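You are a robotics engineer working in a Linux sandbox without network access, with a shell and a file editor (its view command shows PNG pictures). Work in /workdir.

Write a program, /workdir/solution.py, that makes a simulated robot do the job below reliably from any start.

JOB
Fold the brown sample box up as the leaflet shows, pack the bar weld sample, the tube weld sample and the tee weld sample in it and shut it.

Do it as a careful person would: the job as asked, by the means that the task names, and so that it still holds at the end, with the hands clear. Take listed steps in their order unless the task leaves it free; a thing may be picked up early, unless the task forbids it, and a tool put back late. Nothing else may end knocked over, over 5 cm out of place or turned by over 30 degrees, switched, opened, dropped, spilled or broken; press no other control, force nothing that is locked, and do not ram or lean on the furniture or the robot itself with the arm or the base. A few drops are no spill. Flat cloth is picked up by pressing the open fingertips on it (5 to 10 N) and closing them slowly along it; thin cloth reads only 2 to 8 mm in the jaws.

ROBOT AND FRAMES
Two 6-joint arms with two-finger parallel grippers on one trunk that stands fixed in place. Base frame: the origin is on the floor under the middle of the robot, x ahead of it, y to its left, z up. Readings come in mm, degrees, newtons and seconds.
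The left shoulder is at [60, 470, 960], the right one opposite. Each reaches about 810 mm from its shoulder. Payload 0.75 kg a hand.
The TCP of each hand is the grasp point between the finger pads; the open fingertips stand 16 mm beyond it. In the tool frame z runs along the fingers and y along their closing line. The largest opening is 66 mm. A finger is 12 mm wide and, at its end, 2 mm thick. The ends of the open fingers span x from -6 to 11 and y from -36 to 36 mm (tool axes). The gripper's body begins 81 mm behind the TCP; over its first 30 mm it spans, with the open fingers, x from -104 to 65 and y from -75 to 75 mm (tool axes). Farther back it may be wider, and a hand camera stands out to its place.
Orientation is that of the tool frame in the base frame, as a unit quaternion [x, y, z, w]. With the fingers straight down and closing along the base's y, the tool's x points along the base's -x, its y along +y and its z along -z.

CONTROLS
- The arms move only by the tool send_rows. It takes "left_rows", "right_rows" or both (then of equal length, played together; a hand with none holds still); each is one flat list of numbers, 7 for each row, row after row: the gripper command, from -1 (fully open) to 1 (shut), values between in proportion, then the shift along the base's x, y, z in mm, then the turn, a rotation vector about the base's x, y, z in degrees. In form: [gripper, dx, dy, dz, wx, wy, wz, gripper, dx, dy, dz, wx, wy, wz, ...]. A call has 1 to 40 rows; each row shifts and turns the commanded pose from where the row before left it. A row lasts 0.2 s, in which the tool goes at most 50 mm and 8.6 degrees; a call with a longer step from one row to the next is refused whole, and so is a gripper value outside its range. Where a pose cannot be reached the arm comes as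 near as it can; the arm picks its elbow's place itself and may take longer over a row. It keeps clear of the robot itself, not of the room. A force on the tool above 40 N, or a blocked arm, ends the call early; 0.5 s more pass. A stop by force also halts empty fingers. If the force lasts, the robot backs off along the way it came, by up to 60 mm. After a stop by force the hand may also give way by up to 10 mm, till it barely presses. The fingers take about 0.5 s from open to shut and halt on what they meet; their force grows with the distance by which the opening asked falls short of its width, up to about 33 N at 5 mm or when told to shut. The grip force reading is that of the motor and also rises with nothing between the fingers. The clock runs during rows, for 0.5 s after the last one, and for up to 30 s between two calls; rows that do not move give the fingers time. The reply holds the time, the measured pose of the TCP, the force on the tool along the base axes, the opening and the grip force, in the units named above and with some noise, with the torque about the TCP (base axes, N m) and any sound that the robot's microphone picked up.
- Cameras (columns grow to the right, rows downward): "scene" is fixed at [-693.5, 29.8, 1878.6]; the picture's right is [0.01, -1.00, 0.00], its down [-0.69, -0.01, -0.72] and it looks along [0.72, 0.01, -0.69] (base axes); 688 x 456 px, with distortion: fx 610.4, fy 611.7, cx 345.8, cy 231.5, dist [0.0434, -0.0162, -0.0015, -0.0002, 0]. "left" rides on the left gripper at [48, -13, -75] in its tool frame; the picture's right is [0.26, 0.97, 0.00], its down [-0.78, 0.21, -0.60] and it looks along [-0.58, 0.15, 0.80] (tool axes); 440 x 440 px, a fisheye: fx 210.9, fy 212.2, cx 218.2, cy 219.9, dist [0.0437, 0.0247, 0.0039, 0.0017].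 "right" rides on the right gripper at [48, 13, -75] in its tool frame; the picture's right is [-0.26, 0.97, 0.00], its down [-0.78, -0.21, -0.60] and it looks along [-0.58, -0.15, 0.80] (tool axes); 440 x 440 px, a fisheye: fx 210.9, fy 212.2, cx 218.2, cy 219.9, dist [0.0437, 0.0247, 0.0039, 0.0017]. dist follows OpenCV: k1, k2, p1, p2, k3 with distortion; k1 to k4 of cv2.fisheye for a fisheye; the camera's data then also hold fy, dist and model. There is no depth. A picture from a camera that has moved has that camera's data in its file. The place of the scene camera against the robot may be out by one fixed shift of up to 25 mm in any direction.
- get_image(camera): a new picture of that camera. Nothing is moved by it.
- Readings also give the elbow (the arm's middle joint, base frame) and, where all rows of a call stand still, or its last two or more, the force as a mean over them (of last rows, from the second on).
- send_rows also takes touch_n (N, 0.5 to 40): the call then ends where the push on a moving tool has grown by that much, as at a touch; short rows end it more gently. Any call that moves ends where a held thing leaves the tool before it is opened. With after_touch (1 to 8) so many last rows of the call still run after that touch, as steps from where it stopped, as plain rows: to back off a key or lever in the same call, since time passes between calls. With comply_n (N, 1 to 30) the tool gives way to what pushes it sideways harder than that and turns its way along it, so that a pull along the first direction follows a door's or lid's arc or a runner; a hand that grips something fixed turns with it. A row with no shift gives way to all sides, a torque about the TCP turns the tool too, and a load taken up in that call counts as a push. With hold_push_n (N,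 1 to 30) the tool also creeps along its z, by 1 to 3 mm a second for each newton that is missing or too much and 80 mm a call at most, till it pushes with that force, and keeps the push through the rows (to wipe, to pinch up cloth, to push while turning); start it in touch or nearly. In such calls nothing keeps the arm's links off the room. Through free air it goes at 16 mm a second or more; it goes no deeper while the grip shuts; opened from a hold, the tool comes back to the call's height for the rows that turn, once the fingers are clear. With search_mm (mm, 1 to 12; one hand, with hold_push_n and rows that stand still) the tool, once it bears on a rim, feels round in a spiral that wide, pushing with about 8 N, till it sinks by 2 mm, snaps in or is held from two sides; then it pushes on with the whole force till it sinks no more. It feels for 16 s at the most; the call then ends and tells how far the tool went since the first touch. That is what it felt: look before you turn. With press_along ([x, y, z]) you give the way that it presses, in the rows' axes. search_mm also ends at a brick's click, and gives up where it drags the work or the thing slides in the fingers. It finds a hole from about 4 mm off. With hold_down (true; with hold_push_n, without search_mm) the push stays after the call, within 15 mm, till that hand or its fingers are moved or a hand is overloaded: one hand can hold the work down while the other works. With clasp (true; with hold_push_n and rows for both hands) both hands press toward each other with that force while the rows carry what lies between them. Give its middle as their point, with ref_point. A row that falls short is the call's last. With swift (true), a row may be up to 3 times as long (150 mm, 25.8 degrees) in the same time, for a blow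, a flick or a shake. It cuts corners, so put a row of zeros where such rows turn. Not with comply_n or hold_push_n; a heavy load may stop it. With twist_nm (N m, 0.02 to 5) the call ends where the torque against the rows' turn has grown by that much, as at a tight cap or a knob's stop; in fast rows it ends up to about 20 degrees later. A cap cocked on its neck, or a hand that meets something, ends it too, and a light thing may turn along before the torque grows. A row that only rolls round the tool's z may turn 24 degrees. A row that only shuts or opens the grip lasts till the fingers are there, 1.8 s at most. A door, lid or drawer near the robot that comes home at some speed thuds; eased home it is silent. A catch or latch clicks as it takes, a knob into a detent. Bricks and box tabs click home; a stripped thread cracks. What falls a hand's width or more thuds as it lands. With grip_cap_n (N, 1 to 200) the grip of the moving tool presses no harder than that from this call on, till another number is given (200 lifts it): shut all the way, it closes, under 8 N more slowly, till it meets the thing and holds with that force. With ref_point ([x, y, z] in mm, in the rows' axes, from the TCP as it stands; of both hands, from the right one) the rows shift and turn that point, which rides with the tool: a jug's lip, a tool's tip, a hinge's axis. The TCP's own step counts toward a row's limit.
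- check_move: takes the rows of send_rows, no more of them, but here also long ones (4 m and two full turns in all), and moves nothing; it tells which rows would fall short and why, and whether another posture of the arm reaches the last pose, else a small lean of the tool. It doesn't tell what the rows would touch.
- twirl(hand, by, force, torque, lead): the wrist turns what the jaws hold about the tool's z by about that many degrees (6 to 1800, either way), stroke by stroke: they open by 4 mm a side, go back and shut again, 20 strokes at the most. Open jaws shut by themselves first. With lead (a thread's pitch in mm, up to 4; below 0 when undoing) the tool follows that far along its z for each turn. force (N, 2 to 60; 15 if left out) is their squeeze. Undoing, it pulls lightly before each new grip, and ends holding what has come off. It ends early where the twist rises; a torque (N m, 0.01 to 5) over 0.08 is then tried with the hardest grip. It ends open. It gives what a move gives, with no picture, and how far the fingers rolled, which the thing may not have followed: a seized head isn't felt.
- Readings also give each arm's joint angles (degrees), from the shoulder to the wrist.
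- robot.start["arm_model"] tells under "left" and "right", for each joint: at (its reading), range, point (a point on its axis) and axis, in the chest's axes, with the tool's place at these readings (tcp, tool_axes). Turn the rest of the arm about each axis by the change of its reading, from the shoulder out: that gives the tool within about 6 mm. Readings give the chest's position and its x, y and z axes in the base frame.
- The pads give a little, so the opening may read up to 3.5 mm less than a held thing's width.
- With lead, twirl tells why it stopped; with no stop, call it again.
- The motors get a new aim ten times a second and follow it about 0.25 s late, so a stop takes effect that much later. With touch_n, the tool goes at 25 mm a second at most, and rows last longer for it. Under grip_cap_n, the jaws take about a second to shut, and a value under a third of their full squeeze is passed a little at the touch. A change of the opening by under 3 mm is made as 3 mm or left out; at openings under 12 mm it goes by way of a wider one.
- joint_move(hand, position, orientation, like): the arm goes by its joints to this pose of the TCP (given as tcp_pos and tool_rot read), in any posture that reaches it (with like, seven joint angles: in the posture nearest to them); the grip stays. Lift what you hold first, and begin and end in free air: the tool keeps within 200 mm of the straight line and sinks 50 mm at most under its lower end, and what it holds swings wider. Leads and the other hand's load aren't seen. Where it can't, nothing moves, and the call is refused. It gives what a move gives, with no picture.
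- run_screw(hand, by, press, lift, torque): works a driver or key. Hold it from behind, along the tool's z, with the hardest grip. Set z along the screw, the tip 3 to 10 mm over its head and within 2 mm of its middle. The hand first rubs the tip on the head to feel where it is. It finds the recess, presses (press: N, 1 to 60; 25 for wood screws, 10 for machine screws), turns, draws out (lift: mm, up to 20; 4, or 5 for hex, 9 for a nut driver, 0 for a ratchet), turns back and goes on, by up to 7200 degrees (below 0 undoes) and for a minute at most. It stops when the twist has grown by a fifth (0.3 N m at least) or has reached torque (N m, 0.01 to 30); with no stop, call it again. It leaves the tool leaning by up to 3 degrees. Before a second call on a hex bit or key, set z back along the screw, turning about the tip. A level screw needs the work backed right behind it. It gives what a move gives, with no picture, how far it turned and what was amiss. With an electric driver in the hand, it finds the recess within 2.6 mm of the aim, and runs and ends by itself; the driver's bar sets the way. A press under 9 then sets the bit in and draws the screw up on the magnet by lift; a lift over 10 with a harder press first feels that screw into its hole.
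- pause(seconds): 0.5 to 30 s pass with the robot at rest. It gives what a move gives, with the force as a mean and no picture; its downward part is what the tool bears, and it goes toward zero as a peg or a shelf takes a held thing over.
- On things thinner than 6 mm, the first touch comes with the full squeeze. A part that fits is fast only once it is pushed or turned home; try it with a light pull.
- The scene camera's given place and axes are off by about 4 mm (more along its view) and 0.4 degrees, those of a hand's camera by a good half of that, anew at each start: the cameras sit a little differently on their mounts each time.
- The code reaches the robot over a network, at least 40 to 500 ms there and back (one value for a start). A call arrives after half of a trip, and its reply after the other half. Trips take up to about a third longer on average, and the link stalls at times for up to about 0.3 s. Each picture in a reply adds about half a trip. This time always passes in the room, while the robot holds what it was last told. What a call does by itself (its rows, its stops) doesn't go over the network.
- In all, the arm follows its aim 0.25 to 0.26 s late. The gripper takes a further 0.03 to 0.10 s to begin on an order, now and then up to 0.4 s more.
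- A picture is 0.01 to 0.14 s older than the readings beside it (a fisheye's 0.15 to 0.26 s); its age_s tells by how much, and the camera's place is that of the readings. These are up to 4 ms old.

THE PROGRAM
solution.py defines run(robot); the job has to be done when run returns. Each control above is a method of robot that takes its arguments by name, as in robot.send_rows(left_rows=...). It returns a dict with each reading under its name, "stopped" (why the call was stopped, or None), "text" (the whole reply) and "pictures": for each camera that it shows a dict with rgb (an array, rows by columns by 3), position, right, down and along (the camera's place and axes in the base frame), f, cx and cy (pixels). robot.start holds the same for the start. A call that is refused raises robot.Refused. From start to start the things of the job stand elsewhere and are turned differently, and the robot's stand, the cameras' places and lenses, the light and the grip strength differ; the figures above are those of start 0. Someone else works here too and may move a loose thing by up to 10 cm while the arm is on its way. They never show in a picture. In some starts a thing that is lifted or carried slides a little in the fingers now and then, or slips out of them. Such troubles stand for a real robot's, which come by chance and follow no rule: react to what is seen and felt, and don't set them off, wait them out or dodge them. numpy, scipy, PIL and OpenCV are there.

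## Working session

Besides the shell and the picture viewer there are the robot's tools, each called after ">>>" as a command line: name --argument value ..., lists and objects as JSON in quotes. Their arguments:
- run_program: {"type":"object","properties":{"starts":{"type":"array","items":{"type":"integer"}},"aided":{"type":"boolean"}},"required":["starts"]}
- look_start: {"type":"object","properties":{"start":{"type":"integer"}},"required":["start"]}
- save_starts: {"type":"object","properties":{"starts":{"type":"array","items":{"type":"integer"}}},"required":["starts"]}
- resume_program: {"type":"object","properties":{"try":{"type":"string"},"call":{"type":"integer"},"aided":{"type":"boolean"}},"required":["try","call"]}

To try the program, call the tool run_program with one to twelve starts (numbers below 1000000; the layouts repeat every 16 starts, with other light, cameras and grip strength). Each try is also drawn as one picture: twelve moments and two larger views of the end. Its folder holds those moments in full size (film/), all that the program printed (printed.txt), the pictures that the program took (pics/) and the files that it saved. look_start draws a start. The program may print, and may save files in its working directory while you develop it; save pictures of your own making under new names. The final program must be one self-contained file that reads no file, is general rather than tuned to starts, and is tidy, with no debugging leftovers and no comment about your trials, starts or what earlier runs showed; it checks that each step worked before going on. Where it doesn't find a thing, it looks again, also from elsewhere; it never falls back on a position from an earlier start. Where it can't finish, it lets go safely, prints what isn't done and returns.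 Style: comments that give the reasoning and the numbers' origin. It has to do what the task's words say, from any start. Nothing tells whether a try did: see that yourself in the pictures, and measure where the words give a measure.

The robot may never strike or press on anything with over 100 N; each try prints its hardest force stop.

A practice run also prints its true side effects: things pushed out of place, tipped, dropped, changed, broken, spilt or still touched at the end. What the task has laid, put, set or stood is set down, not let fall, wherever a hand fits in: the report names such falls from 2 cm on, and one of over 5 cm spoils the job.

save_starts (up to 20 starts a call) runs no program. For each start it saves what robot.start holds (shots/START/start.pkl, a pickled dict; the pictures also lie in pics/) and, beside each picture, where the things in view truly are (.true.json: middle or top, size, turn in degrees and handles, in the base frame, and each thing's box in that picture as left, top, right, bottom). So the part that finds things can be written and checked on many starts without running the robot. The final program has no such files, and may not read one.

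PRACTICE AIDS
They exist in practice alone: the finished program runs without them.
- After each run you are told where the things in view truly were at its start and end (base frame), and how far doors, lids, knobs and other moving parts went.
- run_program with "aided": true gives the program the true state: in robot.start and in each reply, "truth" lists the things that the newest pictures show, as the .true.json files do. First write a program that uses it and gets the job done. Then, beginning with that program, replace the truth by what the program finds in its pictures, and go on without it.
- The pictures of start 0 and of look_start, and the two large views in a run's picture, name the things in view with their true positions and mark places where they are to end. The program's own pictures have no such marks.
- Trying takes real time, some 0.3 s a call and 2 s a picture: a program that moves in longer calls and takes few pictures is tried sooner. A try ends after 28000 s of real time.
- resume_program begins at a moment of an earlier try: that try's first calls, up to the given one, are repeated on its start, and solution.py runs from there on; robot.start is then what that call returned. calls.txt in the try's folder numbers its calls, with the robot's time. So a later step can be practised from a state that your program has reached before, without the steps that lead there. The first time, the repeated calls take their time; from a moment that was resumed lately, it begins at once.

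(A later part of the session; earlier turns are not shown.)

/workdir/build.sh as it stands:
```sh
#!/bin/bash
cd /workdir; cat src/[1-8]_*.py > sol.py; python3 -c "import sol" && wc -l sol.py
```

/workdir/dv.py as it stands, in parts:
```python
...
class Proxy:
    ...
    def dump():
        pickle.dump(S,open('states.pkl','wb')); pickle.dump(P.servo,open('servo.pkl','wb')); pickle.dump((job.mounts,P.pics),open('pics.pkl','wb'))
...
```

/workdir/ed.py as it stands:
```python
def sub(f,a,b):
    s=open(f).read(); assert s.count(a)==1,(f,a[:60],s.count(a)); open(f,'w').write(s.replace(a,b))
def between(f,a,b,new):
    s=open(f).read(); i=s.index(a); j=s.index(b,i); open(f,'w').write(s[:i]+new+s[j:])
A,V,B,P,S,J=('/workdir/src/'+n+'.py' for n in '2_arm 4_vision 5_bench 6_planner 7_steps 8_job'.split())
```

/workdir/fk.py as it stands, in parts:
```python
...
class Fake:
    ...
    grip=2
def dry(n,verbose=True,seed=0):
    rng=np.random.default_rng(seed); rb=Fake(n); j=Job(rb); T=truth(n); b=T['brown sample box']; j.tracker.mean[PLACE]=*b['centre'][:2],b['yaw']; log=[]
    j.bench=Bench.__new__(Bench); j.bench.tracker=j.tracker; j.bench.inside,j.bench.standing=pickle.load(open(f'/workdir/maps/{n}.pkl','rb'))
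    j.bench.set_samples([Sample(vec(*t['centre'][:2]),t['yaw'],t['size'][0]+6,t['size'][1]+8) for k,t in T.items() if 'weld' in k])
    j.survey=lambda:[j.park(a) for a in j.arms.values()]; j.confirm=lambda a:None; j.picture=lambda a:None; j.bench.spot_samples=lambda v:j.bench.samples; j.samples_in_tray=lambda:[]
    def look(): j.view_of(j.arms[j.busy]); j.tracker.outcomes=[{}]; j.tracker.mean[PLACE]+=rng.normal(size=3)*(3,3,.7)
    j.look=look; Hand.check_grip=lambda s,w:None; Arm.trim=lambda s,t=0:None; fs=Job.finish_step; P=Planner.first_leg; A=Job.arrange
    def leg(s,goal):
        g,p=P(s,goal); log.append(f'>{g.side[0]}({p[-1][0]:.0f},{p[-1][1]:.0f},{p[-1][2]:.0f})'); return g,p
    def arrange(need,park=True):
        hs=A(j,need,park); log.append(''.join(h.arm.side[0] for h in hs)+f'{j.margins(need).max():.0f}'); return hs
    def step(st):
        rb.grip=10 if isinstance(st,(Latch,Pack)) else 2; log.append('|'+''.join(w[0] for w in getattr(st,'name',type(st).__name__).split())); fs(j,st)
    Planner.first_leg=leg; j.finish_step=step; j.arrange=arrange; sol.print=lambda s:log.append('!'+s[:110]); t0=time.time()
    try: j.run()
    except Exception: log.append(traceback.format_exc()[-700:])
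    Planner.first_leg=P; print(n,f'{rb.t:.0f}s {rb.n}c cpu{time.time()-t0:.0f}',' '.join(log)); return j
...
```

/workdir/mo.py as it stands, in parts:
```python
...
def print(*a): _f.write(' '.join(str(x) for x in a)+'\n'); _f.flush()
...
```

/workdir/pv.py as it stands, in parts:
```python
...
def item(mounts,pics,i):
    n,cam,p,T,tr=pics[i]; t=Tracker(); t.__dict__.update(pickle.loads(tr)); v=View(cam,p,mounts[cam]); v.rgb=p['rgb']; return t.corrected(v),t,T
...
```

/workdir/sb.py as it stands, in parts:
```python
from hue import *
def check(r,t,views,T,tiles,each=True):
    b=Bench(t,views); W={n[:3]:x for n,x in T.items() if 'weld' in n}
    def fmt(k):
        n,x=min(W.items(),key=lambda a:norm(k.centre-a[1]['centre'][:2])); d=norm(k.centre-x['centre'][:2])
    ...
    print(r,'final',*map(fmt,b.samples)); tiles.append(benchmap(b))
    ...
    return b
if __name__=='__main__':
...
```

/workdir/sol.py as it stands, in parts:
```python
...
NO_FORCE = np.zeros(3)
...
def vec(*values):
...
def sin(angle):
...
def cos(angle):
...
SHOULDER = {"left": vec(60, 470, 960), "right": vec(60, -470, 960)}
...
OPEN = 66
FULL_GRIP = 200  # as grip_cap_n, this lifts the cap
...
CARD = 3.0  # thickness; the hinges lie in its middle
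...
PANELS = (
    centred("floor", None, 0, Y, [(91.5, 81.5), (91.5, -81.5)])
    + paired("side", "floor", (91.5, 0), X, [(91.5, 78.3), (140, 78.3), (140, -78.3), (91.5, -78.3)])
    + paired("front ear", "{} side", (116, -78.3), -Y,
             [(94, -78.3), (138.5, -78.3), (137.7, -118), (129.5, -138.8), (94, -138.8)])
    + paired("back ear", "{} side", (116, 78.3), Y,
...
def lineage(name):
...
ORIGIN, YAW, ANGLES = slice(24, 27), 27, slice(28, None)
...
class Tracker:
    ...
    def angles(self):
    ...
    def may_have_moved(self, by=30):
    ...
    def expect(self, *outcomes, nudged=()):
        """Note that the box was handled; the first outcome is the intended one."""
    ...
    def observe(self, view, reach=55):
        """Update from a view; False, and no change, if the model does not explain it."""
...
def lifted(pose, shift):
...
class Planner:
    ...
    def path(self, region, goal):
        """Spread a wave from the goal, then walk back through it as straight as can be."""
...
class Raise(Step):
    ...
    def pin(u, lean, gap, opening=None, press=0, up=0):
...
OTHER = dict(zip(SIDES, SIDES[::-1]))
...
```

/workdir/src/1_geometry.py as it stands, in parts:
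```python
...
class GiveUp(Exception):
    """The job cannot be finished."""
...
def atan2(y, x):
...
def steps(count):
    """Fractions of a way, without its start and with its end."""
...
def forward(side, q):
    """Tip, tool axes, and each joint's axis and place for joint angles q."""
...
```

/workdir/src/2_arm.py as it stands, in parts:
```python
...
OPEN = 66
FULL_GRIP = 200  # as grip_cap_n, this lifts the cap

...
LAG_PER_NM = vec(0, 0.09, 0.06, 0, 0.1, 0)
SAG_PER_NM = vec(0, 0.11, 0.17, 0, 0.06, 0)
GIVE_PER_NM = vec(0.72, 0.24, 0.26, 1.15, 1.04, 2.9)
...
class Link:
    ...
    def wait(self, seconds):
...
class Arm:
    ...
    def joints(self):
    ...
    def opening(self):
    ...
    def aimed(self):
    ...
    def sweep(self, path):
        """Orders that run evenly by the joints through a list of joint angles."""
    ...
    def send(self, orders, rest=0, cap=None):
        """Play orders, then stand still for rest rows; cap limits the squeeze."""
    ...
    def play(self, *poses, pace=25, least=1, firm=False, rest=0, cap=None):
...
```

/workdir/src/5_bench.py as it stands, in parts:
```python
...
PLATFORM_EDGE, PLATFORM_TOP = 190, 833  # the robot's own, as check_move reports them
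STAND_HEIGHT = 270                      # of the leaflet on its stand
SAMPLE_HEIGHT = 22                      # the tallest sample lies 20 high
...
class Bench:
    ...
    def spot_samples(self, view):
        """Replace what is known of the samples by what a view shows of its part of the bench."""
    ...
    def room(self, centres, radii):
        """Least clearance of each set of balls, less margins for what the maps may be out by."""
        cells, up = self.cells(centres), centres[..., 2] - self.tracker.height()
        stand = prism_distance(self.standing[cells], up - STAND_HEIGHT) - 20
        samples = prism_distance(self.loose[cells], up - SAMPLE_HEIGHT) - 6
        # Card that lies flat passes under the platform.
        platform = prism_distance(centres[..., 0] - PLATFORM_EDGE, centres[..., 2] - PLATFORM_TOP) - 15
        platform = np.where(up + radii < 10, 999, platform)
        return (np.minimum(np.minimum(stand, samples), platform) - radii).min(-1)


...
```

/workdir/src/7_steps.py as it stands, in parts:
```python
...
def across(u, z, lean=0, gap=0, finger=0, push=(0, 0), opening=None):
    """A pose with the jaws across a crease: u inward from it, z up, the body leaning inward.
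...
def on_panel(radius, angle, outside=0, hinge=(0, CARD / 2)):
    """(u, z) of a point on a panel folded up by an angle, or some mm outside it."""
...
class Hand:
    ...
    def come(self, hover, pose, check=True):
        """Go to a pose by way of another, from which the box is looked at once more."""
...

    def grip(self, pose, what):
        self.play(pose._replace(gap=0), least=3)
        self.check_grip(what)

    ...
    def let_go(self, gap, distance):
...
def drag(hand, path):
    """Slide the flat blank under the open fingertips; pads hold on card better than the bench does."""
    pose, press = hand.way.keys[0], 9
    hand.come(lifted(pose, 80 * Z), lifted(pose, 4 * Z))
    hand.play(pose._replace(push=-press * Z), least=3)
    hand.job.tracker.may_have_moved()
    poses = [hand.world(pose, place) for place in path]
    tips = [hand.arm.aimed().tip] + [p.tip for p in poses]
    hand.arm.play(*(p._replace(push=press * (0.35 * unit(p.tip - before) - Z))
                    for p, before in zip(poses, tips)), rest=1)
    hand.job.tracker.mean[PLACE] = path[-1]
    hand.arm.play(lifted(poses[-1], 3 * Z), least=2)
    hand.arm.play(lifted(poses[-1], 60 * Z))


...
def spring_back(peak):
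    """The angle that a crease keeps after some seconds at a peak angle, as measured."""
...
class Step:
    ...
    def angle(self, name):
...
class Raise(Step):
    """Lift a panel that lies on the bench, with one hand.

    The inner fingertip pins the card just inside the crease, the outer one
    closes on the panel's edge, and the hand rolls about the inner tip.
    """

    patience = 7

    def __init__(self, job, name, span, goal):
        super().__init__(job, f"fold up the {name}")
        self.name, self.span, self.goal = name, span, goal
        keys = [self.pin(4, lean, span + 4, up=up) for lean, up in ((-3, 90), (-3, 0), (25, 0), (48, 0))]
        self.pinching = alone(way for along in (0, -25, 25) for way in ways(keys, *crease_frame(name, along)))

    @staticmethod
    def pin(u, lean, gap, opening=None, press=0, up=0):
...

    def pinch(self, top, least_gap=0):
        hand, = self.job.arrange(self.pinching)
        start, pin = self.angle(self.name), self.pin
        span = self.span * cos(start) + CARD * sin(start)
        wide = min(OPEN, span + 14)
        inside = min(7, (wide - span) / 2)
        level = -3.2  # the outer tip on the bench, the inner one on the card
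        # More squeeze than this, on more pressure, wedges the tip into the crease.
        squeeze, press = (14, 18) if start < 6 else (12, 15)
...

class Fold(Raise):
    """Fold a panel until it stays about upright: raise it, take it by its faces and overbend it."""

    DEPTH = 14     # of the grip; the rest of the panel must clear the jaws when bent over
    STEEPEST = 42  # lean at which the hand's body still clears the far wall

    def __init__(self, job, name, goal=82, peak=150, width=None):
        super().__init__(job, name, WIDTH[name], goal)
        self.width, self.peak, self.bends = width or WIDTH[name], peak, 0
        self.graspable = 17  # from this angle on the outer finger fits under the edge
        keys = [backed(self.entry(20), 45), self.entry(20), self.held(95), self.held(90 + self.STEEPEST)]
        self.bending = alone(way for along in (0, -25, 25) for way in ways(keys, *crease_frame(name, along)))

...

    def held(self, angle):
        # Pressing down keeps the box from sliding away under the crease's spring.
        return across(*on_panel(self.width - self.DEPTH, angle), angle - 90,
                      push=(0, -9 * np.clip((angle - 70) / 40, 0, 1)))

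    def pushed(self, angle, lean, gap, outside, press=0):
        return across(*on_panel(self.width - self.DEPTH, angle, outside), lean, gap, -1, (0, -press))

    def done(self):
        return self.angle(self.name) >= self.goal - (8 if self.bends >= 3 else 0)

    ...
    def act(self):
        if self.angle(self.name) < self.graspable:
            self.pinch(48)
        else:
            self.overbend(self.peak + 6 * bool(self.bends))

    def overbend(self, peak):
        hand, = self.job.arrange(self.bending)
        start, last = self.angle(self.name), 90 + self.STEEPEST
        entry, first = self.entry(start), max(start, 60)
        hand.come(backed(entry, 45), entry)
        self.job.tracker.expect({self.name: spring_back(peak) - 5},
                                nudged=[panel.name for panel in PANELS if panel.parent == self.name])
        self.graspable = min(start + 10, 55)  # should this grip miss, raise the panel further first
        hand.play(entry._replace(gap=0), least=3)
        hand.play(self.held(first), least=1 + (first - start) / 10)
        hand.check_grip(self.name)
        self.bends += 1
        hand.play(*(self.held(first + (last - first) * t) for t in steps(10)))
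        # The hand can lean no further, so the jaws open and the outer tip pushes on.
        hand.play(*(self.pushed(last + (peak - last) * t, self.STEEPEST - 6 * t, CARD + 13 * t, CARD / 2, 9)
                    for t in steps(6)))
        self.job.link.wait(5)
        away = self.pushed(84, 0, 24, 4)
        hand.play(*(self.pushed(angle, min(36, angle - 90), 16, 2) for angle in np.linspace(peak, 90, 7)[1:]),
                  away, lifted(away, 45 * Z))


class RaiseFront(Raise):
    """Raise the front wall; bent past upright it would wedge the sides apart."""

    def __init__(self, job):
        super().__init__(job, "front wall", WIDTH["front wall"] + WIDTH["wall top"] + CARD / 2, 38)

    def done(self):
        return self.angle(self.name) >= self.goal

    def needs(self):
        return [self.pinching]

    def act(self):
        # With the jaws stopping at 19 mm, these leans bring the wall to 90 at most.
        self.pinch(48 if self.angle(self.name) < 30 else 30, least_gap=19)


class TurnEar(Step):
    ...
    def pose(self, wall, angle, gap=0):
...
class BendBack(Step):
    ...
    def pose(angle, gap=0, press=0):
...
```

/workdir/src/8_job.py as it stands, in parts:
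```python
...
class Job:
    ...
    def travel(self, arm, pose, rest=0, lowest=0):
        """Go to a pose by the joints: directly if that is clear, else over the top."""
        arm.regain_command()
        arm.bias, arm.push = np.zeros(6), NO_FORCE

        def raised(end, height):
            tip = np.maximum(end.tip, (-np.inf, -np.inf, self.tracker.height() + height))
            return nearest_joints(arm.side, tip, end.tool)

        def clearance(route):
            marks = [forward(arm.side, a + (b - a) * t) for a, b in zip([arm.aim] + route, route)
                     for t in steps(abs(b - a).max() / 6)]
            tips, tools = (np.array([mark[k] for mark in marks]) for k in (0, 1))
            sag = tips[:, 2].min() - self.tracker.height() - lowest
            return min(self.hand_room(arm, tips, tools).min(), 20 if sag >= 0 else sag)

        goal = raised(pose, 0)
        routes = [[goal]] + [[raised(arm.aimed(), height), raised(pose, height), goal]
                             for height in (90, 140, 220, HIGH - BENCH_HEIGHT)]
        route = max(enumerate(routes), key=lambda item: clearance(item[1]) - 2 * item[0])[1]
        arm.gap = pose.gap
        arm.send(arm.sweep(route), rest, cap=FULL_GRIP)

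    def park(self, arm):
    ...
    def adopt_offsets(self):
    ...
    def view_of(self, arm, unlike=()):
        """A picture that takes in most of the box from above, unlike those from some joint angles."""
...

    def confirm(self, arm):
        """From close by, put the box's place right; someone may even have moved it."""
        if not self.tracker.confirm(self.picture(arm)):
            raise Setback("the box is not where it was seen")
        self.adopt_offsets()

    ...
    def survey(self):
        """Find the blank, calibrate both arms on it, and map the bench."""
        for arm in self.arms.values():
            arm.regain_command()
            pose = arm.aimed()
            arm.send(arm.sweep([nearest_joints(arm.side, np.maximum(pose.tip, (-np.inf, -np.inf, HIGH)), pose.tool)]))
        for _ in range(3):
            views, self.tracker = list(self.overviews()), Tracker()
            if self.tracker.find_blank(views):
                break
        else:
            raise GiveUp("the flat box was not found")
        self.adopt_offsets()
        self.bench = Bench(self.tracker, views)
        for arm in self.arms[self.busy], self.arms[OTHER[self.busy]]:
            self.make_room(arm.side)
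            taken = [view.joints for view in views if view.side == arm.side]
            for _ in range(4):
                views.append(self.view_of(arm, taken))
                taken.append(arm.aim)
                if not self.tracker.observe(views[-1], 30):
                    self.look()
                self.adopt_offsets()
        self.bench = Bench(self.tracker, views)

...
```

View /workdir/v/a.png

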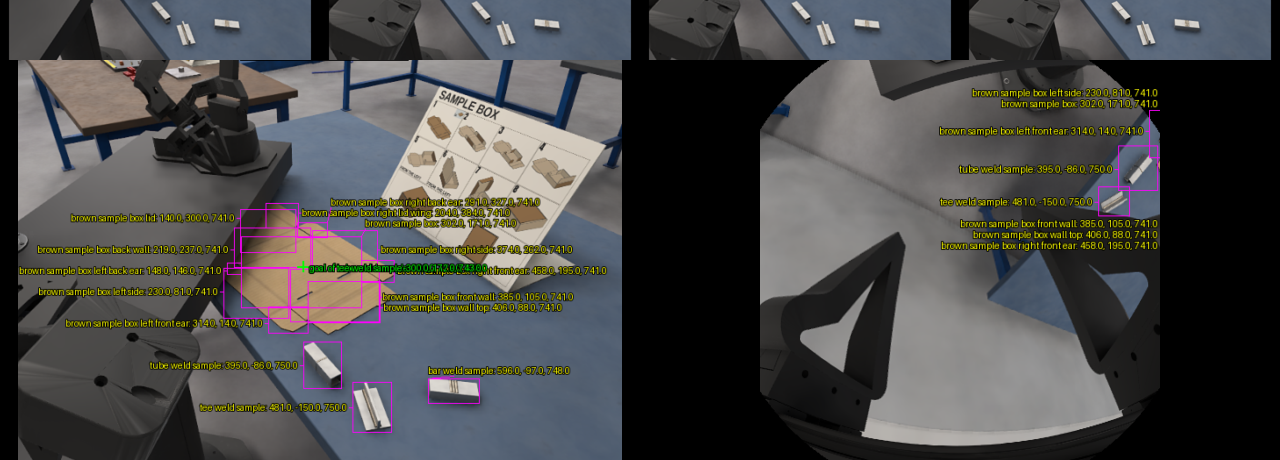

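```bash
cd /workdir && python3 - <<'E'
from ed import *
sub(A,"SAG_PER_NM = vec(0, 0.11, 0.17","SAG_PER_NM = vec(0, 0.14, 0.17")
sub(B,"""        platform = np.where(up + radii < 10, 999, platform)
""","""        bases = np.hypot(centres[..., 0] - SHOULDER["left"][0], abs(centres[..., 1]) - SHOULDER["left"][1])
        robot = np.minimum(platform, np.minimum(centres[..., 0] - TRUNK_EDGE, bases - BASE_RADIUS))
        robot = np.where(up + radii < 10, 999, robot)
""")
sub(B,"np.minimum(np.minimum(stand, samples), platform)","np.minimum(np.minimum(stand, samples), robot)")
sub(B,"STAND_HEIGHT = 270 ","TRUNK_EDGE, BASE_RADIUS = 100, 130      # keep the hands off the trunk and the arms' bases\nSTAND_HEIGHT = 270 ")
sub(J,"""        arm.gap = pose.gap
        arm.send(arm.sweep(route), rest, cap=FULL_GRIP)
""","""        arm.gap, start = pose.gap, arm.aim
        try:
            arm.send(arm.sweep(route), rest, cap=FULL_GRIP)
        except Setback:
            arm.send(arm.sweep([(arm.aim + start) / 2]))  # back the way it came, out of the tight spot
            raise
""")
between(J,"    def look(","    def confirm(",'''    def glance(self, arm, unlike, reaches):
        """Take a view and update the tracker from it; return it if that has worked."""
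        try:
            view = self.view_of(arm, unlike)
        except Setback as setback:
            print(f"On the way to a viewpoint: {setback}.")
            return None
        if not any(self.tracker.observe(view, reach) for reach in reaches):
            return None
        self.adopt_offsets()
        self.bench.spot_samples(view)
        return view

    def look(self):
        """Find the box again and measure its creases; look from elsewhere till that works."""
        self.tracker.may_have_moved()
        arm, tried = self.arms[self.busy], []
        for attempt in range(6):
            if attempt == 3:  # perhaps other creases have changed than were meant to
                self.tracker.outcomes = [{name: angle for name, angle in self.tracker.angles().items() if angle > 10}]
            view = self.glance(arm, tried, (55, 150))
            if view:
                return view
            tried.append(arm.aim)
            self.park(self.arms[OTHER[arm.side]])
        raise GiveUp("the box is not to be recognised")

''')
sub(J,"""                views.append(self.view_of(arm, taken))
                taken.append(arm.aim)
                if not self.tracker.observe(views[-1], 30):
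                    self.look()
                self.adopt_offsets()
""","""                views.append(self.glance(arm, taken, (30,)) or self.look())
                taken.append(arm.aim)
""")
sub(S,"    def grip(self, pose, what):",'''    def follow(self):
        """The hand has taken the box along to where it now is; move the frame there too."""
        error = forward(self.arm.side, self.arm.joints())[0] - self.arm.aimed().tip
        self.job.tracker.mean[ORIGIN][:2] += error[:2]

    def grip(self, pose, what):''')
sub(S,"pose, press = hand.way.keys[0], 9","pose, press = hand.way.keys[0], 12")
between(S,"    def pinch(self","class Fold(",'''    def pinch(self, top, least_gap=None):
        hand, = self.job.arrange(self.pinching)
        arm, start = hand.arm, self.angle(self.name)
        span = self.span * cos(start) + CARD * sin(start)
        wide = min(OPEN, span + 12)
        least_gap = least_gap or span - 14
        # A squeeze of about the press lets the inner tip slide till it lodges in the crease.
        squeeze, press = 14, 17

        def both_down(u, gap, opening=None, force=press, up=0):
            return across(u, CARD / 2 + up, self.level, gap, 0, (0, -force), opening)

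        hand.come(both_down(-span / 2, wide, force=0, up=95), both_down(-span / 2, wide, force=0, up=5))
        nudged = [panel.name for panel in PANELS if self.name in lineage(panel.name)[-3:]]
        self.job.tracker.expect({self.name: start}, nudged=nudged)
        hand.play(both_down(-span / 2, wide), least=3)
        # The outer tip tends to stay put on the bench, so closing draws the hand outward.
        middle = -span / 2 - 2.5
        hand.play(both_down(middle, wide, span - 8), least=4, cap=squeeze)
        hand.follow()
        pivot, closed, lean = middle + (arm.opening() + PAD_GIVE) / 2, arm.opening(), self.level

        def roll(last):
            gap = arm.opening() + PAD_GIVE
            hand.play(*(self.pin(pivot, lean + (last - lean) * t, gap, least_gap, press)
                        for t in steps((last - lean) / 5.5)))
            return last

        if start < 6 and closed < span - 5:
            self.level += 0.9  # the inner tip was not down on the card
        else:
            lean = roll(20)
            if start < 6 and arm.opening() < span - 9:
                self.level += -0.9 if closed > span + 1 else 0.5  # a tip has slipped: the outer one, or the inner
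            else:
                lean = roll(top)
                self.job.tracker.expect({self.name: spring_back(min(90, start + top + 4))})
                self.job.link.wait(4)
        # The pinned tip keeps the box in place while the edge springs past the other one.
        free = self.pin(pivot, lean, min(OPEN, arm.opening() + 12), press=6)
        hand.play(free, least=3, cap=FULL_GRIP)
        hand.play(lifted(free, 8 * Z), lifted(free, 80 * Z))


''')
sub(S,"""        self.name, self.span, self.goal = name, span, goal
""","""        self.name, self.span, self.goal = name, span, goal
        self.level = -atan2(CARD, span + 12)  # the outer tip on the bench, the inner one on the card
""")
sub(S,"    patience = 7\n","    patience = 10\n")
sub(A,"FULL_GRIP = 200","PAD_GIVE = 1.5   # by which a moderate grip reads less than the thing's width\nFULL_GRIP = 200")
E
./build.sh; python3 - <<'E'
import sys; sys.path.insert(0,'/workdir')
from sb import *
tiles=[]
for s in (8,13,14,4):
    m,pics=get(f'050_start{s}'); _,t,T=item(m,pics,14); b=check(s,t,[item(m,pics,i)[0] for i in range(14)],T,tiles,False); pickle.dump((b.inside,b.standing),open(f'maps/{s}.pkl','wb'))
E
python3 fk.py 2 3 8 14
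```

```text
2026 sol.py
8 final tub:6/0/81x23 tee:7/0/70x34 bar:12/1/71x26
13 final tee:5/-1/65x37 bar:2/0/70x26 tub:3/-1/82x26
14 final tee:4/2/68x27 bar:6/-0/67x28 tub:9/2/85x26
4 final tub:5/1/86x22 tee:10/1/67x33 bar:15/-1/71x26
2 177s 82c cpu2 |ls >l(468,186,-8) l34 l39 l42 l49 l47 l39 l35 l34 l33 l26 !Stopped: it did not work in 10 tries. Not done: fold up the left side; fold up the right side; turn in the lef
3 188s 89c cpu1 |ls >l(381,114,45) l44 l47 l44 l36 l22 l13 l9 l8 l4 >l(373,132,44) l36 !Stopped: it did not work in 10 tries. Not done: fold up the left side; fold up the right side; turn in the lef
8 175s 82c cpu2 |ls >l(477,209,-11) l35 l40 l43 l49 l51 l45 l43 l43 l42 l37 !Stopped: it did not work in 10 tries. Not done: fold up the left side; fold up the right side; turn in the lef
14 166s 82c cpu1 |ls l56 l50 l44 l40 l30 l15 l6 l1 >l(427,207,26) l56 l50 !Stopped: it did not work in 10 tries. Not done: fold up the left side; fold up the right side; turn in the lef
```

```bash
cd /workdir && python3 - <<'E'
from ed import *
sub(S,"""        nudged = [panel.name for panel in PANELS if self.name in lineage(panel.name)[-3:]]
        self.job.tracker.expect({self.name: start}, nudged=nudged)
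""","""        self.job.tracker.expect(nudged=[panel.name for panel in PANELS if self.name in lineage(panel.name)])
""")
between(S,"    def held(self","    def done(",'''    def held(self, angle):
        # Past the steepest lean the panel turns on between the jaws and pries them apart.
        askew = max(0, angle - 90 - self.STEEPEST)
        # Pressing down keeps the box from sliding away under the crease's spring.
        return across(*on_panel(self.width - self.DEPTH, angle, -self.DEPTH * sin(askew) / 2), angle - 90 - askew,
                      push=(0, -np.interp(angle, (70, 110, 150), (0, 9, 11))))

''')
between(S,"        # The hand can lean no further","class RaiseFront",'''        hand.play(*(self.held(last + (peak - last) * t) for t in steps(5)), cap=8)
        self.job.link.wait(5)
        hand.play(*(self.held(angle)._replace(push=NO_FORCE) for angle in np.linspace(peak, 88, 11)[1:]))
        hand.let_go(20, 45)


''')
sub(S,"goal=82, peak=150","goal=80, peak=148")
sub(S,"self.peak + 6 * bool(self.bends)","self.peak + 5 * bool(self.bends)")
sub('fk.py',"def dry(n","_p=Raise.pinch\ndef pinch(s,*a,**k):\n    rb=s.job.link.robot; g=rb.grip; rb.grip=s.span\n    try: _p(s,*a,**k)\n    finally: rb.grip=g\nRaise.pinch=pinch\ndef dry(n")
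E
rm tweak.py; ./build.sh; python3 fk.py 2 3 8 14
```

```text
2021 sol.py
2 918s 369c cpu25 |ls >l(468,186,-8) l34 >l(493,248,-7) l14 |rs >l(403,204,37) l76 l35 |lbe >l(404,209,-24) lr38 |rbe lr30 |lfe lr9 |rfe >l(345,281,6) lr40 |iw l41 l10 |fw l39 l35 |L >l(356,238,2) rl39 |lw >l(364,269,-27) l44 l21 |rw l24 >l(355,119,4) l34 |f l38 l38 |B >l(416,183,-9) l37 |P >l(365,94,-24) r43 r35 r35 |S lr36 !The box is folded, packed and shut.
3 1060s 404c cpu19 |ls >l(381,114,45) l44 l-2 |rs l13 >r(356,94,90) l42 |lbe >r(497,-28,52) rl36 |rbe >r(367,108,22) lr53 |lfe rl30 |rfe >l(319,271,14) lr43 |iw l26 >l(318,317,16) l33 |fw l22 l22 |L >l(357,137,3) rl38 |lw >r(520,-0,55) l33 >r(556,-42,41) l24 |rw l2 >r(507,-3,59) l50 |f >r(428,61,22) l37 l20 |B >l(407,212,173) l22 |P l78 l78 >l(370,-7,225) r48 |S rl4 !The box is folded, packed and shut.
8 909s 358c cpu21 |ls >l(477,209,-11) l35 l7 |rs >l(400,258,27) l65 l32 |lbe >l(412,183,-4) lr41 |rbe lr40 |lfe lr34 |rfe >l(357,243,-5) lr41 |iw l58 l10 |fw l53 l52 |L rl20 |lw >l(365,307,-24) l40 l4 |rw l24 >l(405,166,16) l35 |f l38 l37 |B >l(429,110,-20) l45 |P r10 r5 >l(389,100,-42) r36 |S lr15 !The box is folded, packed and shut.
14 918s 357c cpu15 |ls l56 >l(432,214,27) l1 |rs >l(377,125,95) l57 l46 |lbe rl16 |rbe >l(346,174,11) lr41 |lfe lr6 |rfe lr3 |iw l23 >l(327,297,4) l34 |fw l37 l36 |L >l(338,245,7) rl29 |lw >l(519,144,75) l33 l13 |rw l54 l23 |f >l(464,122,24) l36 l17 |B >l(376,136,4) l8 |P r86 l88 l74 |S lr25 !The box is folded, packed and shut.
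```

>>> run_program --starts '[4,2,11,9]' --aided true

```text
start 4: the program ran to its end; ended at 339 s after 144 calls; force stops 0; side effects: none; picture: runs/051_start4/film.png
truly, at the start (base frame, mm): brown sample box middle [380.0, 250.0, 741.0], turned 71.0 degrees; bar weld sample middle [409.0, -130.0, 748.0], turned 116.0 degrees; brown sample box inside top [378.0, 250.0, 743.0], turned 71.0 degrees; tube weld sample middle [552.0, -5.0, 750.0], turned -60.0 degrees; tee weld sample middle [602.0, -158.0, 750.0], turned -4.0 degrees; brown sample box left side middle [343.0, 140.0, 741.0], turned to 0.0 degrees (shut 90.0, open 0.0); brown sample box back wall middle [280.0, 284.0, 741.0], turned to -0.0 degrees (shut 90.0, open 0.0); brown sample box front wall middle [480.0, 215.0, 741.0], turned to -0.0 degrees (shut 90.0, open 0.0); brown sample box left back ear middle [243.0, 174.0, 741.0], turned to 0.0 degrees (shut 90.0, open 0.0); brown sample box left front ear middle [444.0, 106.0, 741.0], turned to -0.0 degrees (shut 90.0, open 0.0); brown sample box wall top middle [506.0, 207.0, 741.0], turned to -0.0 degrees (shut 90.0, open 0.0); brown sample box right side middle [417.0, 359.0, 741.0], turned to 0.0 degrees (shut 90.0, open 0.0); brown sample box inner wall middle [531.0, 198.0, 741.0], turned to 0.0 degrees (shut 90.0, open 0.0); brown sample box right back ear middle [318.0, 393.0, 741.0], turned to 0.0 degrees (shut 90.0, open 0.0); brown sample box right front ear middle [519.0, 324.0, 741.0], turned to -0.0 degrees (shut 90.0, open 0.0); brown sample box lid middle [185.0, 316.0, 741.0], turned to 0.0 degrees (shut 90.0, open 0.0)
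truly, at the end (base frame, mm): brown sample box middle [375.0, 257.0, 741.0], turned 66.0 degrees; bar weld sample middle [409.0, -130.0, 748.0], turned 116.0 degrees; brown sample box inside top [373.0, 257.0, 743.0], turned 66.0 degrees; tube weld sample middle [552.0, -5.0, 750.0], turned -60.0 degrees; tee weld sample middle [602.0, -158.0, 750.0], turned -4.0 degrees; brown sample box right lid wing middle [225.0, 437.0, 742.0], turned to -0.0 degrees (shut 90.0, open 0.0); brown sample box right back ear middle [325.0, 404.0, 742.0], turned to 0.3 degrees (shut 90.0, open 0.0); brown sample box right side middle [421.0, 363.0, 742.0], turned to 0.2 degrees (shut 90.0, open 0.0); brown sample box lid middle [186.0, 339.0, 742.0], turned to -0.0 degrees (shut 90.0, open 0.0); brown sample box back wall middle [278.0, 299.0, 742.0], turned to 0.0 degrees (shut 90.0, open 0.0); brown sample box right front ear middle [520.0, 320.0, 742.0], turned to 0.2 degrees (shut 90.0, open 0.0)
truly, parts that move: brown sample box left side turns from 90 (shut) to 0 (open) degrees: 0 at the start, 0 to 0.5 on the way, 0.5 at the end; brown sample box back wall turns from 90 (shut) to 0 (open) degrees: -0 at the start, -0 to 0.1 on the way, 0 at the end; brown sample box front wall turns from 90 (shut) to 0 (open) degrees: -0 at the start, -0 to 0.2 on the way, 0.1 at the end; brown sample box left back ear turns from 90 (shut) to 0 (open) degrees: 0 at the start, 0 to 0.6 on the way, 0.6 at the end; brown sample box left front ear turns from 90 (shut) to 0 (open) degrees: -0 at the start, -0 to 0.4 on the way, 0.4 at the end; brown sample box wall top turns from 90 (shut) to 0 (open) degrees: -0 at the start, -0 to -0 on the way, -0 at the end; brown sample box right side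 turns from 90 (shut) to 0 (open) degrees: 0 at the start, 0 to 0.2 on the way, 0.2 at the end; brown sample box inner wall turns from 90 (shut) to 0 (open) degrees: 0 at the start, 0 to 0 on the way, -0 at the end
Stopped: it did not work in 10 tries. Not done: fold up the left side; fold up the right side; turn in the left back ear; turn in the right back ear; turn in the left front ear; turn in the right front ear; fold up the inner wall; fold up the front wall; roll the inner wall over and latch it; fold up the left wing; fold up the right wing; fold up the flap; fold up the back wall; pack the three weld samples; shut the lid.

start 2: the program ran to its end; ended at 754 s after 324 calls; force stops 0; side effects: wj box is still touched; picture: runs/051_start2/film.png
truly, at the start (base frame, mm): brown sample box middle [468.0, 6.0, 741.0], turned -8.0 degrees; bar weld sample middle [605.0, -251.0, 748.0], turned 0.0 degrees; brown sample box inside top [468.0, 8.0, 743.0], turned -8.0 degrees; tube weld sample middle [627.0, -157.0, 750.0], turned -109.0 degrees; tee weld sample middle [462.0, -240.0, 750.0], turned -28.0 degrees; brown sample box left back ear middle [368.0, 126.0, 741.0], turned to 0.0 degrees (shut 90.0, open 0.0); brown sample box left side middle [353.0, 22.0, 741.0], turned to 0.0 degrees (shut 90.0, open 0.0); brown sample box back wall middle [482.0, 111.0, 741.0], turned to -0.0 degrees (shut 90.0, open 0.0); brown sample box left lid wing middle [391.0, 228.0, 741.0], turned to 0.0 degrees (shut 90.0, open 0.0); brown sample box left front ear middle [339.0, -85.0, 741.0], turned to -0.0 degrees (shut 90.0, open 0.0); brown sample box lid middle [495.0, 211.0, 741.0], turned to 0.0 degrees (shut 90.0, open 0.0); brown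 sample box front wall middle [454.0, -98.0, 741.0], turned to -0.0 degrees (shut 90.0, open 0.0); brown sample box wall top middle [450.0, -126.0, 741.0], turned to -0.0 degrees (shut 90.0, open 0.0); brown sample box right back ear middle [596.0, 95.0, 741.0], turned to 0.0 degrees (shut 90.0, open 0.0); brown sample box right side middle [583.0, -9.0, 741.0], turned to 0.0 degrees (shut 90.0, open 0.0); brown sample box inner wall middle [447.0, -152.0, 741.0], turned to 0.0 degrees (shut 90.0, open 0.0)
truly, at the end (base frame, mm): brown sample box middle [245.0, 226.0, 821.0], turned -89.0 degrees; bar weld sample middle [605.0, -251.0, 748.0], turned 0.0 degrees; brown sample box inside top [247.0, 226.0, 822.0], turned -89.0 degrees; tube weld sample middle [627.0, -157.0, 750.0], turned -109.0 degrees; tee weld sample middle [462.0, -240.0, 750.0], turned -28.0 degrees; brown sample box left side middle [248.0, 317.0, 845.0], turned to 91.5 degrees (shut 90.0, open 0.0); brown sample box left back ear middle [327.0, 291.0, 828.0], turned to 84.8 degrees (shut 90.0, open 0.0); brown sample box left lid wing middle [449.0, 334.0, 782.0], turned to 23.2 degrees (shut 90.0, open 0.0); brown sample box wall top middle [177.0, 224.0, 883.0], turned to 84.8 degrees (shut 90.0, open 0.0); brown sample box inner wall middle [176.0, 224.0, 860.0], turned to 94.3 degrees (shut 90.0, open 0.0); brown sample box front wall middle [169.0, 224.0, 860.0], turned to 89.4 degrees (shut 90.0, open 0.0); brown sample box back wall middle [349.0, 228.0, 802.0], turned to 3.1 degrees (shut 90.0, open 0.0); brown sample box right back ear middle [330.0, 162.0, 829.0], turned to 85.1 degrees (shut 90.0, open 0.0); brown sample box lid middle [445.0, 230.0, 775.0], turned to -9.3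 degrees (shut 90.0, open 0.0)
truly, parts that move: brown sample box left back ear turns from 90 (shut) to 0 (open) degrees: 0 at the start, -25.8 to 148.1 on the way, 84.8 at the end; brown sample box left side turns from 90 (shut) to 0 (open) degrees: 0 at the start, 0 to 147.1 on the way, 91.5 at the end; brown sample box back wall turns from 90 (shut) to 0 (open) degrees: -0 at the start, -2.6 to 3.1 on the way, 3.1 at the end; brown sample box left lid wing turns from 90 (shut) to 0 (open) degrees: 0 at the start, 0 to 51.5 on the way, 23.2 at the end; brown sample box left front ear turns from 90 (shut) to 0 (open) degrees: -0 at the start, -25.4 to 147.7 on the way, 89.6 at the end; brown sample box lid turns from 90 (shut) to 0 (open) degrees: 0 at the start, -9.3 to 0.2 on the way, -9.3 at the end; brown sample box front wall turns from 90 (shut) to 0 (open) degrees: -0 at the start, -3.7 to 90.6 on the way, 89.4 at the end; brown sample box wall top turns from 90 (shut) to 0 (open) degrees: -0 at the start, -5.8 to 85.8 on the way, 84.8 at the end
Stopped: the box is not to be recognised. Not done: fold up the left wing; fold up the right wing; fold up the flap; fold up the back wall; pack the three weld samples; shut the lid.

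start 11: the program ran to its end; ended at 576 s after 253 calls; force stops 1, the hardest at 40 N; side effects: none; picture: runs/051_start11/film.png
truly, at the start (base frame, mm): brown sample box middle [302.0, 171.0, 741.0], turned 51.0 degrees; bar weld sample middle [596.0, -97.0, 748.0], turned 4.0 degrees; brown sample box inside top [300.0, 172.0, 743.0], turned 51.0 degrees; tube weld sample middle [395.0, -86.0, 750.0], turned -46.0 degrees; tee weld sample middle [481.0, -150.0, 750.0], turned -67.0 degrees; brown sample box front wall middle [385.0, 105.0, 741.0], turned to -0.0 degrees (shut 90.0, open 0.0); brown sample box right front ear middle [458.0, 195.0, 741.0], turned to -0.0 degrees (shut 90.0, open 0.0); brown sample box wall top middle [406.0, 88.0, 741.0], turned to -0.0 degrees (shut 90.0, open 0.0); brown sample box right side middle [374.0, 262.0, 741.0], turned to 0.0 degrees (shut 90.0, open 0.0); brown sample box inner wall middle [427.0, 71.0, 741.0], turned to 0.0 degrees (shut 90.0, open 0.0); brown sample box left front ear middle [314.0, 14.0, 741.0], turned to -0.0 degrees (shut 90.0, open 0.0); brown sample box back wall middle [219.0, 237.0, 741.0], turned to -0.0 degrees (shut 90.0, open 0.0); brown sample box left side middle [230.0, 81.0, 741.0], turned to 0.0 degrees (shut 90.0, open 0.0); brown sample box right back ear middle [291.0, 327.0, 741.0], turned to 0.0 degrees (shut 90.0, open 0.0); brown sample box left back ear middle [148.0, 146.0, 741.0], turned to 0.0 degrees (shut 90.0, open 0.0); brown sample box lid middle [140.0, 300.0, 741.0], turned to 0.0 degrees (shut 90.0, open 0.0)
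truly, at the end (base frame, mm): brown sample box middle [485.0, 85.0, 742.0], turned -105.0 degrees; bar weld sample middle [596.0, -100.0, 748.0], turned -2.0 degrees; brown sample box inside top [486.0, 85.0, 744.0], turned -105.0 degrees; tube weld sample middle [395.0, -86.0, 750.0], turned -46.0 degrees; tee weld sample middle [481.0, -150.0, 750.0], turned -67.0 degrees
truly, parts that move: brown sample box front wall turns from 90 (shut) to 0 (open) degrees: -0 at the start, -3.1 to 0.9 on the way, -0.2 at the end; brown sample box right front ear turns from 90 (shut) to 0 (open) degrees: -0 at the start, -27 to 147.9 on the way, 84.5 at the end; brown sample box wall top turns from 90 (shut) to 0 (open) degrees: -0 at the start, -5.2 to 8 on the way, 0.7 at the end; brown sample box right side turns from 90 (shut) to 0 (open) degrees: 0 at the start, 0 to 147.7 on the way, 86 at the end; brown sample box inner wall turns from 90 (shut) to 0 (open) degrees: 0 at the start, -0.4 to 47.2 on the way, 23.5 at the end; brown sample box left front ear turns from 90 (shut) to 0 (open) degrees: -0 at the start, -27.2 to 147.2 on the way, 83.9 at the end; brown sample box back wall turns from 90 (shut) to 0 (open) degrees: -0 at the start, -2.2 to 2.6 on the way, -2.2 at the end; brown sample box left side turns from 90 (shut) to 0 (open) degrees: 0 at the start, 0 to 147.8 on the way, 85.5 at the end
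To fold up the left side: stopped in row 6 (left hand): the force on the tool passed its limit at 40 N (the readings are from after the stop); the commanded pose is now the measured one; looking again.
Stopped: the box is not to be recognised. Not done: fold up the inner wall; fold up the front wall; roll the inner wall over and latch it; fold up the left wing; fold up the right wing; fold up the flap; fold up the back wall; pack the three weld samples; shut the lid.

start 9: the program ran to its end; ended at 79 s after 47 calls; force stops 0; side effects: none; picture: runs/051_start9/film.png
truly, at the start (base frame, mm): brown sample box middle [430.0, 42.0, 741.0], turned 2.0 degrees; bar weld sample middle [401.0, -226.0, 748.0], turned -79.0 degrees; brown sample box inside top [430.0, 43.0, 743.0], turned 2.0 degrees; tube weld sample middle [325.0, -355.0, 750.0], turned 122.0 degrees; tee weld sample middle [524.0, -385.0, 750.0], turned 137.0 degrees; brown sample box left side middle [314.0, 37.0, 741.0], turned to 0.0 degrees (shut 90.0, open 0.0); brown sample box left front ear middle [318.0, -70.0, 741.0], turned to -0.0 degrees (shut 90.0, open 0.0); brown sample box left back ear middle [311.0, 142.0, 741.0], turned to 0.0 degrees (shut 90.0, open 0.0); brown sample box front wall middle [434.0, -64.0, 741.0], turned to -0.0 degrees (shut 90.0, open 0.0); brown sample box wall top middle [435.0, -92.0, 741.0], turned to -0.0 degrees (shut 90.0, open 0.0); brown sample box back wall middle [426.0, 147.0, 741.0], turned to -0.0 degrees (shut 90.0, open 0.0); brown sample box inner wall middle [436.0, -118.0, 741.0], turned to 0.0 degrees (shut 90.0, open 0.0); brown sample box left lid wing middle [317.0, 247.0, 741.0], turned to 0.0 degrees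 (shut 90.0, open 0.0); brown sample box right side middle [545.0, 46.0, 741.0], turned to 0.0 degrees (shut 90.0, open 0.0); brown sample box right front ear middle [549.0, -62.0, 741.0], turned to -0.0 degrees (shut 90.0, open 0.0); brown sample box lid middle [422.0, 248.0, 741.0], turned to 0.0 degrees (shut 90.0, open 0.0)
truly, at the end (base frame, mm): brown sample box middle [430.0, 42.0, 741.0], turned 2.0 degrees; bar weld sample middle [401.0, -226.0, 748.0], turned -79.0 degrees; brown sample box inside top [430.0, 43.0, 743.0], turned 2.0 degrees; tube weld sample middle [325.0, -355.0, 750.0], turned 122.0 degrees; tee weld sample middle [524.0, -385.0, 750.0], turned 137.0 degrees; brown sample box lid flap middle [419.0, 344.0, 741.0], turned to 0.0 degrees (shut 90.0, open 0.0); brown sample box left lid wing middle [317.0, 247.0, 741.0], turned to 0.0 degrees (shut 90.0, open 0.0); brown sample box lid middle [422.0, 248.0, 741.0], turned to 0.0 degrees (shut 90.0, open 0.0)
truly, parts that move: brown sample box left side turns from 90 (shut) to 0 (open) degrees: 0 at the start, 0 to 0 on the way, 0 at the end; brown sample box left front ear turns from 90 (shut) to 0 (open) degrees: -0 at the start, -0 to -0 on the way, -0 at the end; brown sample box left back ear turns from 90 (shut) to 0 (open) degrees: 0 at the start, 0 to 0 on the way, 0 at the end; brown sample box front wall turns from 90 (shut) to 0 (open) degrees: -0 at the start, -0 to -0 on the way, -0 at the end; brown sample box wall top turns from 90 (shut) to 0 (open) degrees: -0 at the start, -0 to -0 on the way, -0 at the end; brown sample box back wall turns from 90 (shut) to 0 (open) degrees: -0 at the start, -0 to -0 on the way, -0 at the end; brown sample box inner wall turns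 from 90 (shut) to 0 (open) degrees: 0 at the start, 0 to 0 on the way, 0 at the end; brown sample box left lid wing turns from 90 (shut) to 0 (open) degrees: 0 at the start, 0 to 0 on the way, 0 at the end
Stopped: the flat box was not found. Not done: fold up the left side; fold up the right side; turn in the left back ear; turn in the right back ear; turn in the left front ear; turn in the right front ear; fold up the inner wall; fold up the front wall; roll the inner wall over and latch it; fold up the left wing; fold up the right wing; fold up the flap; fold up the back wall; pack the three weld samples; shut the lid.
```

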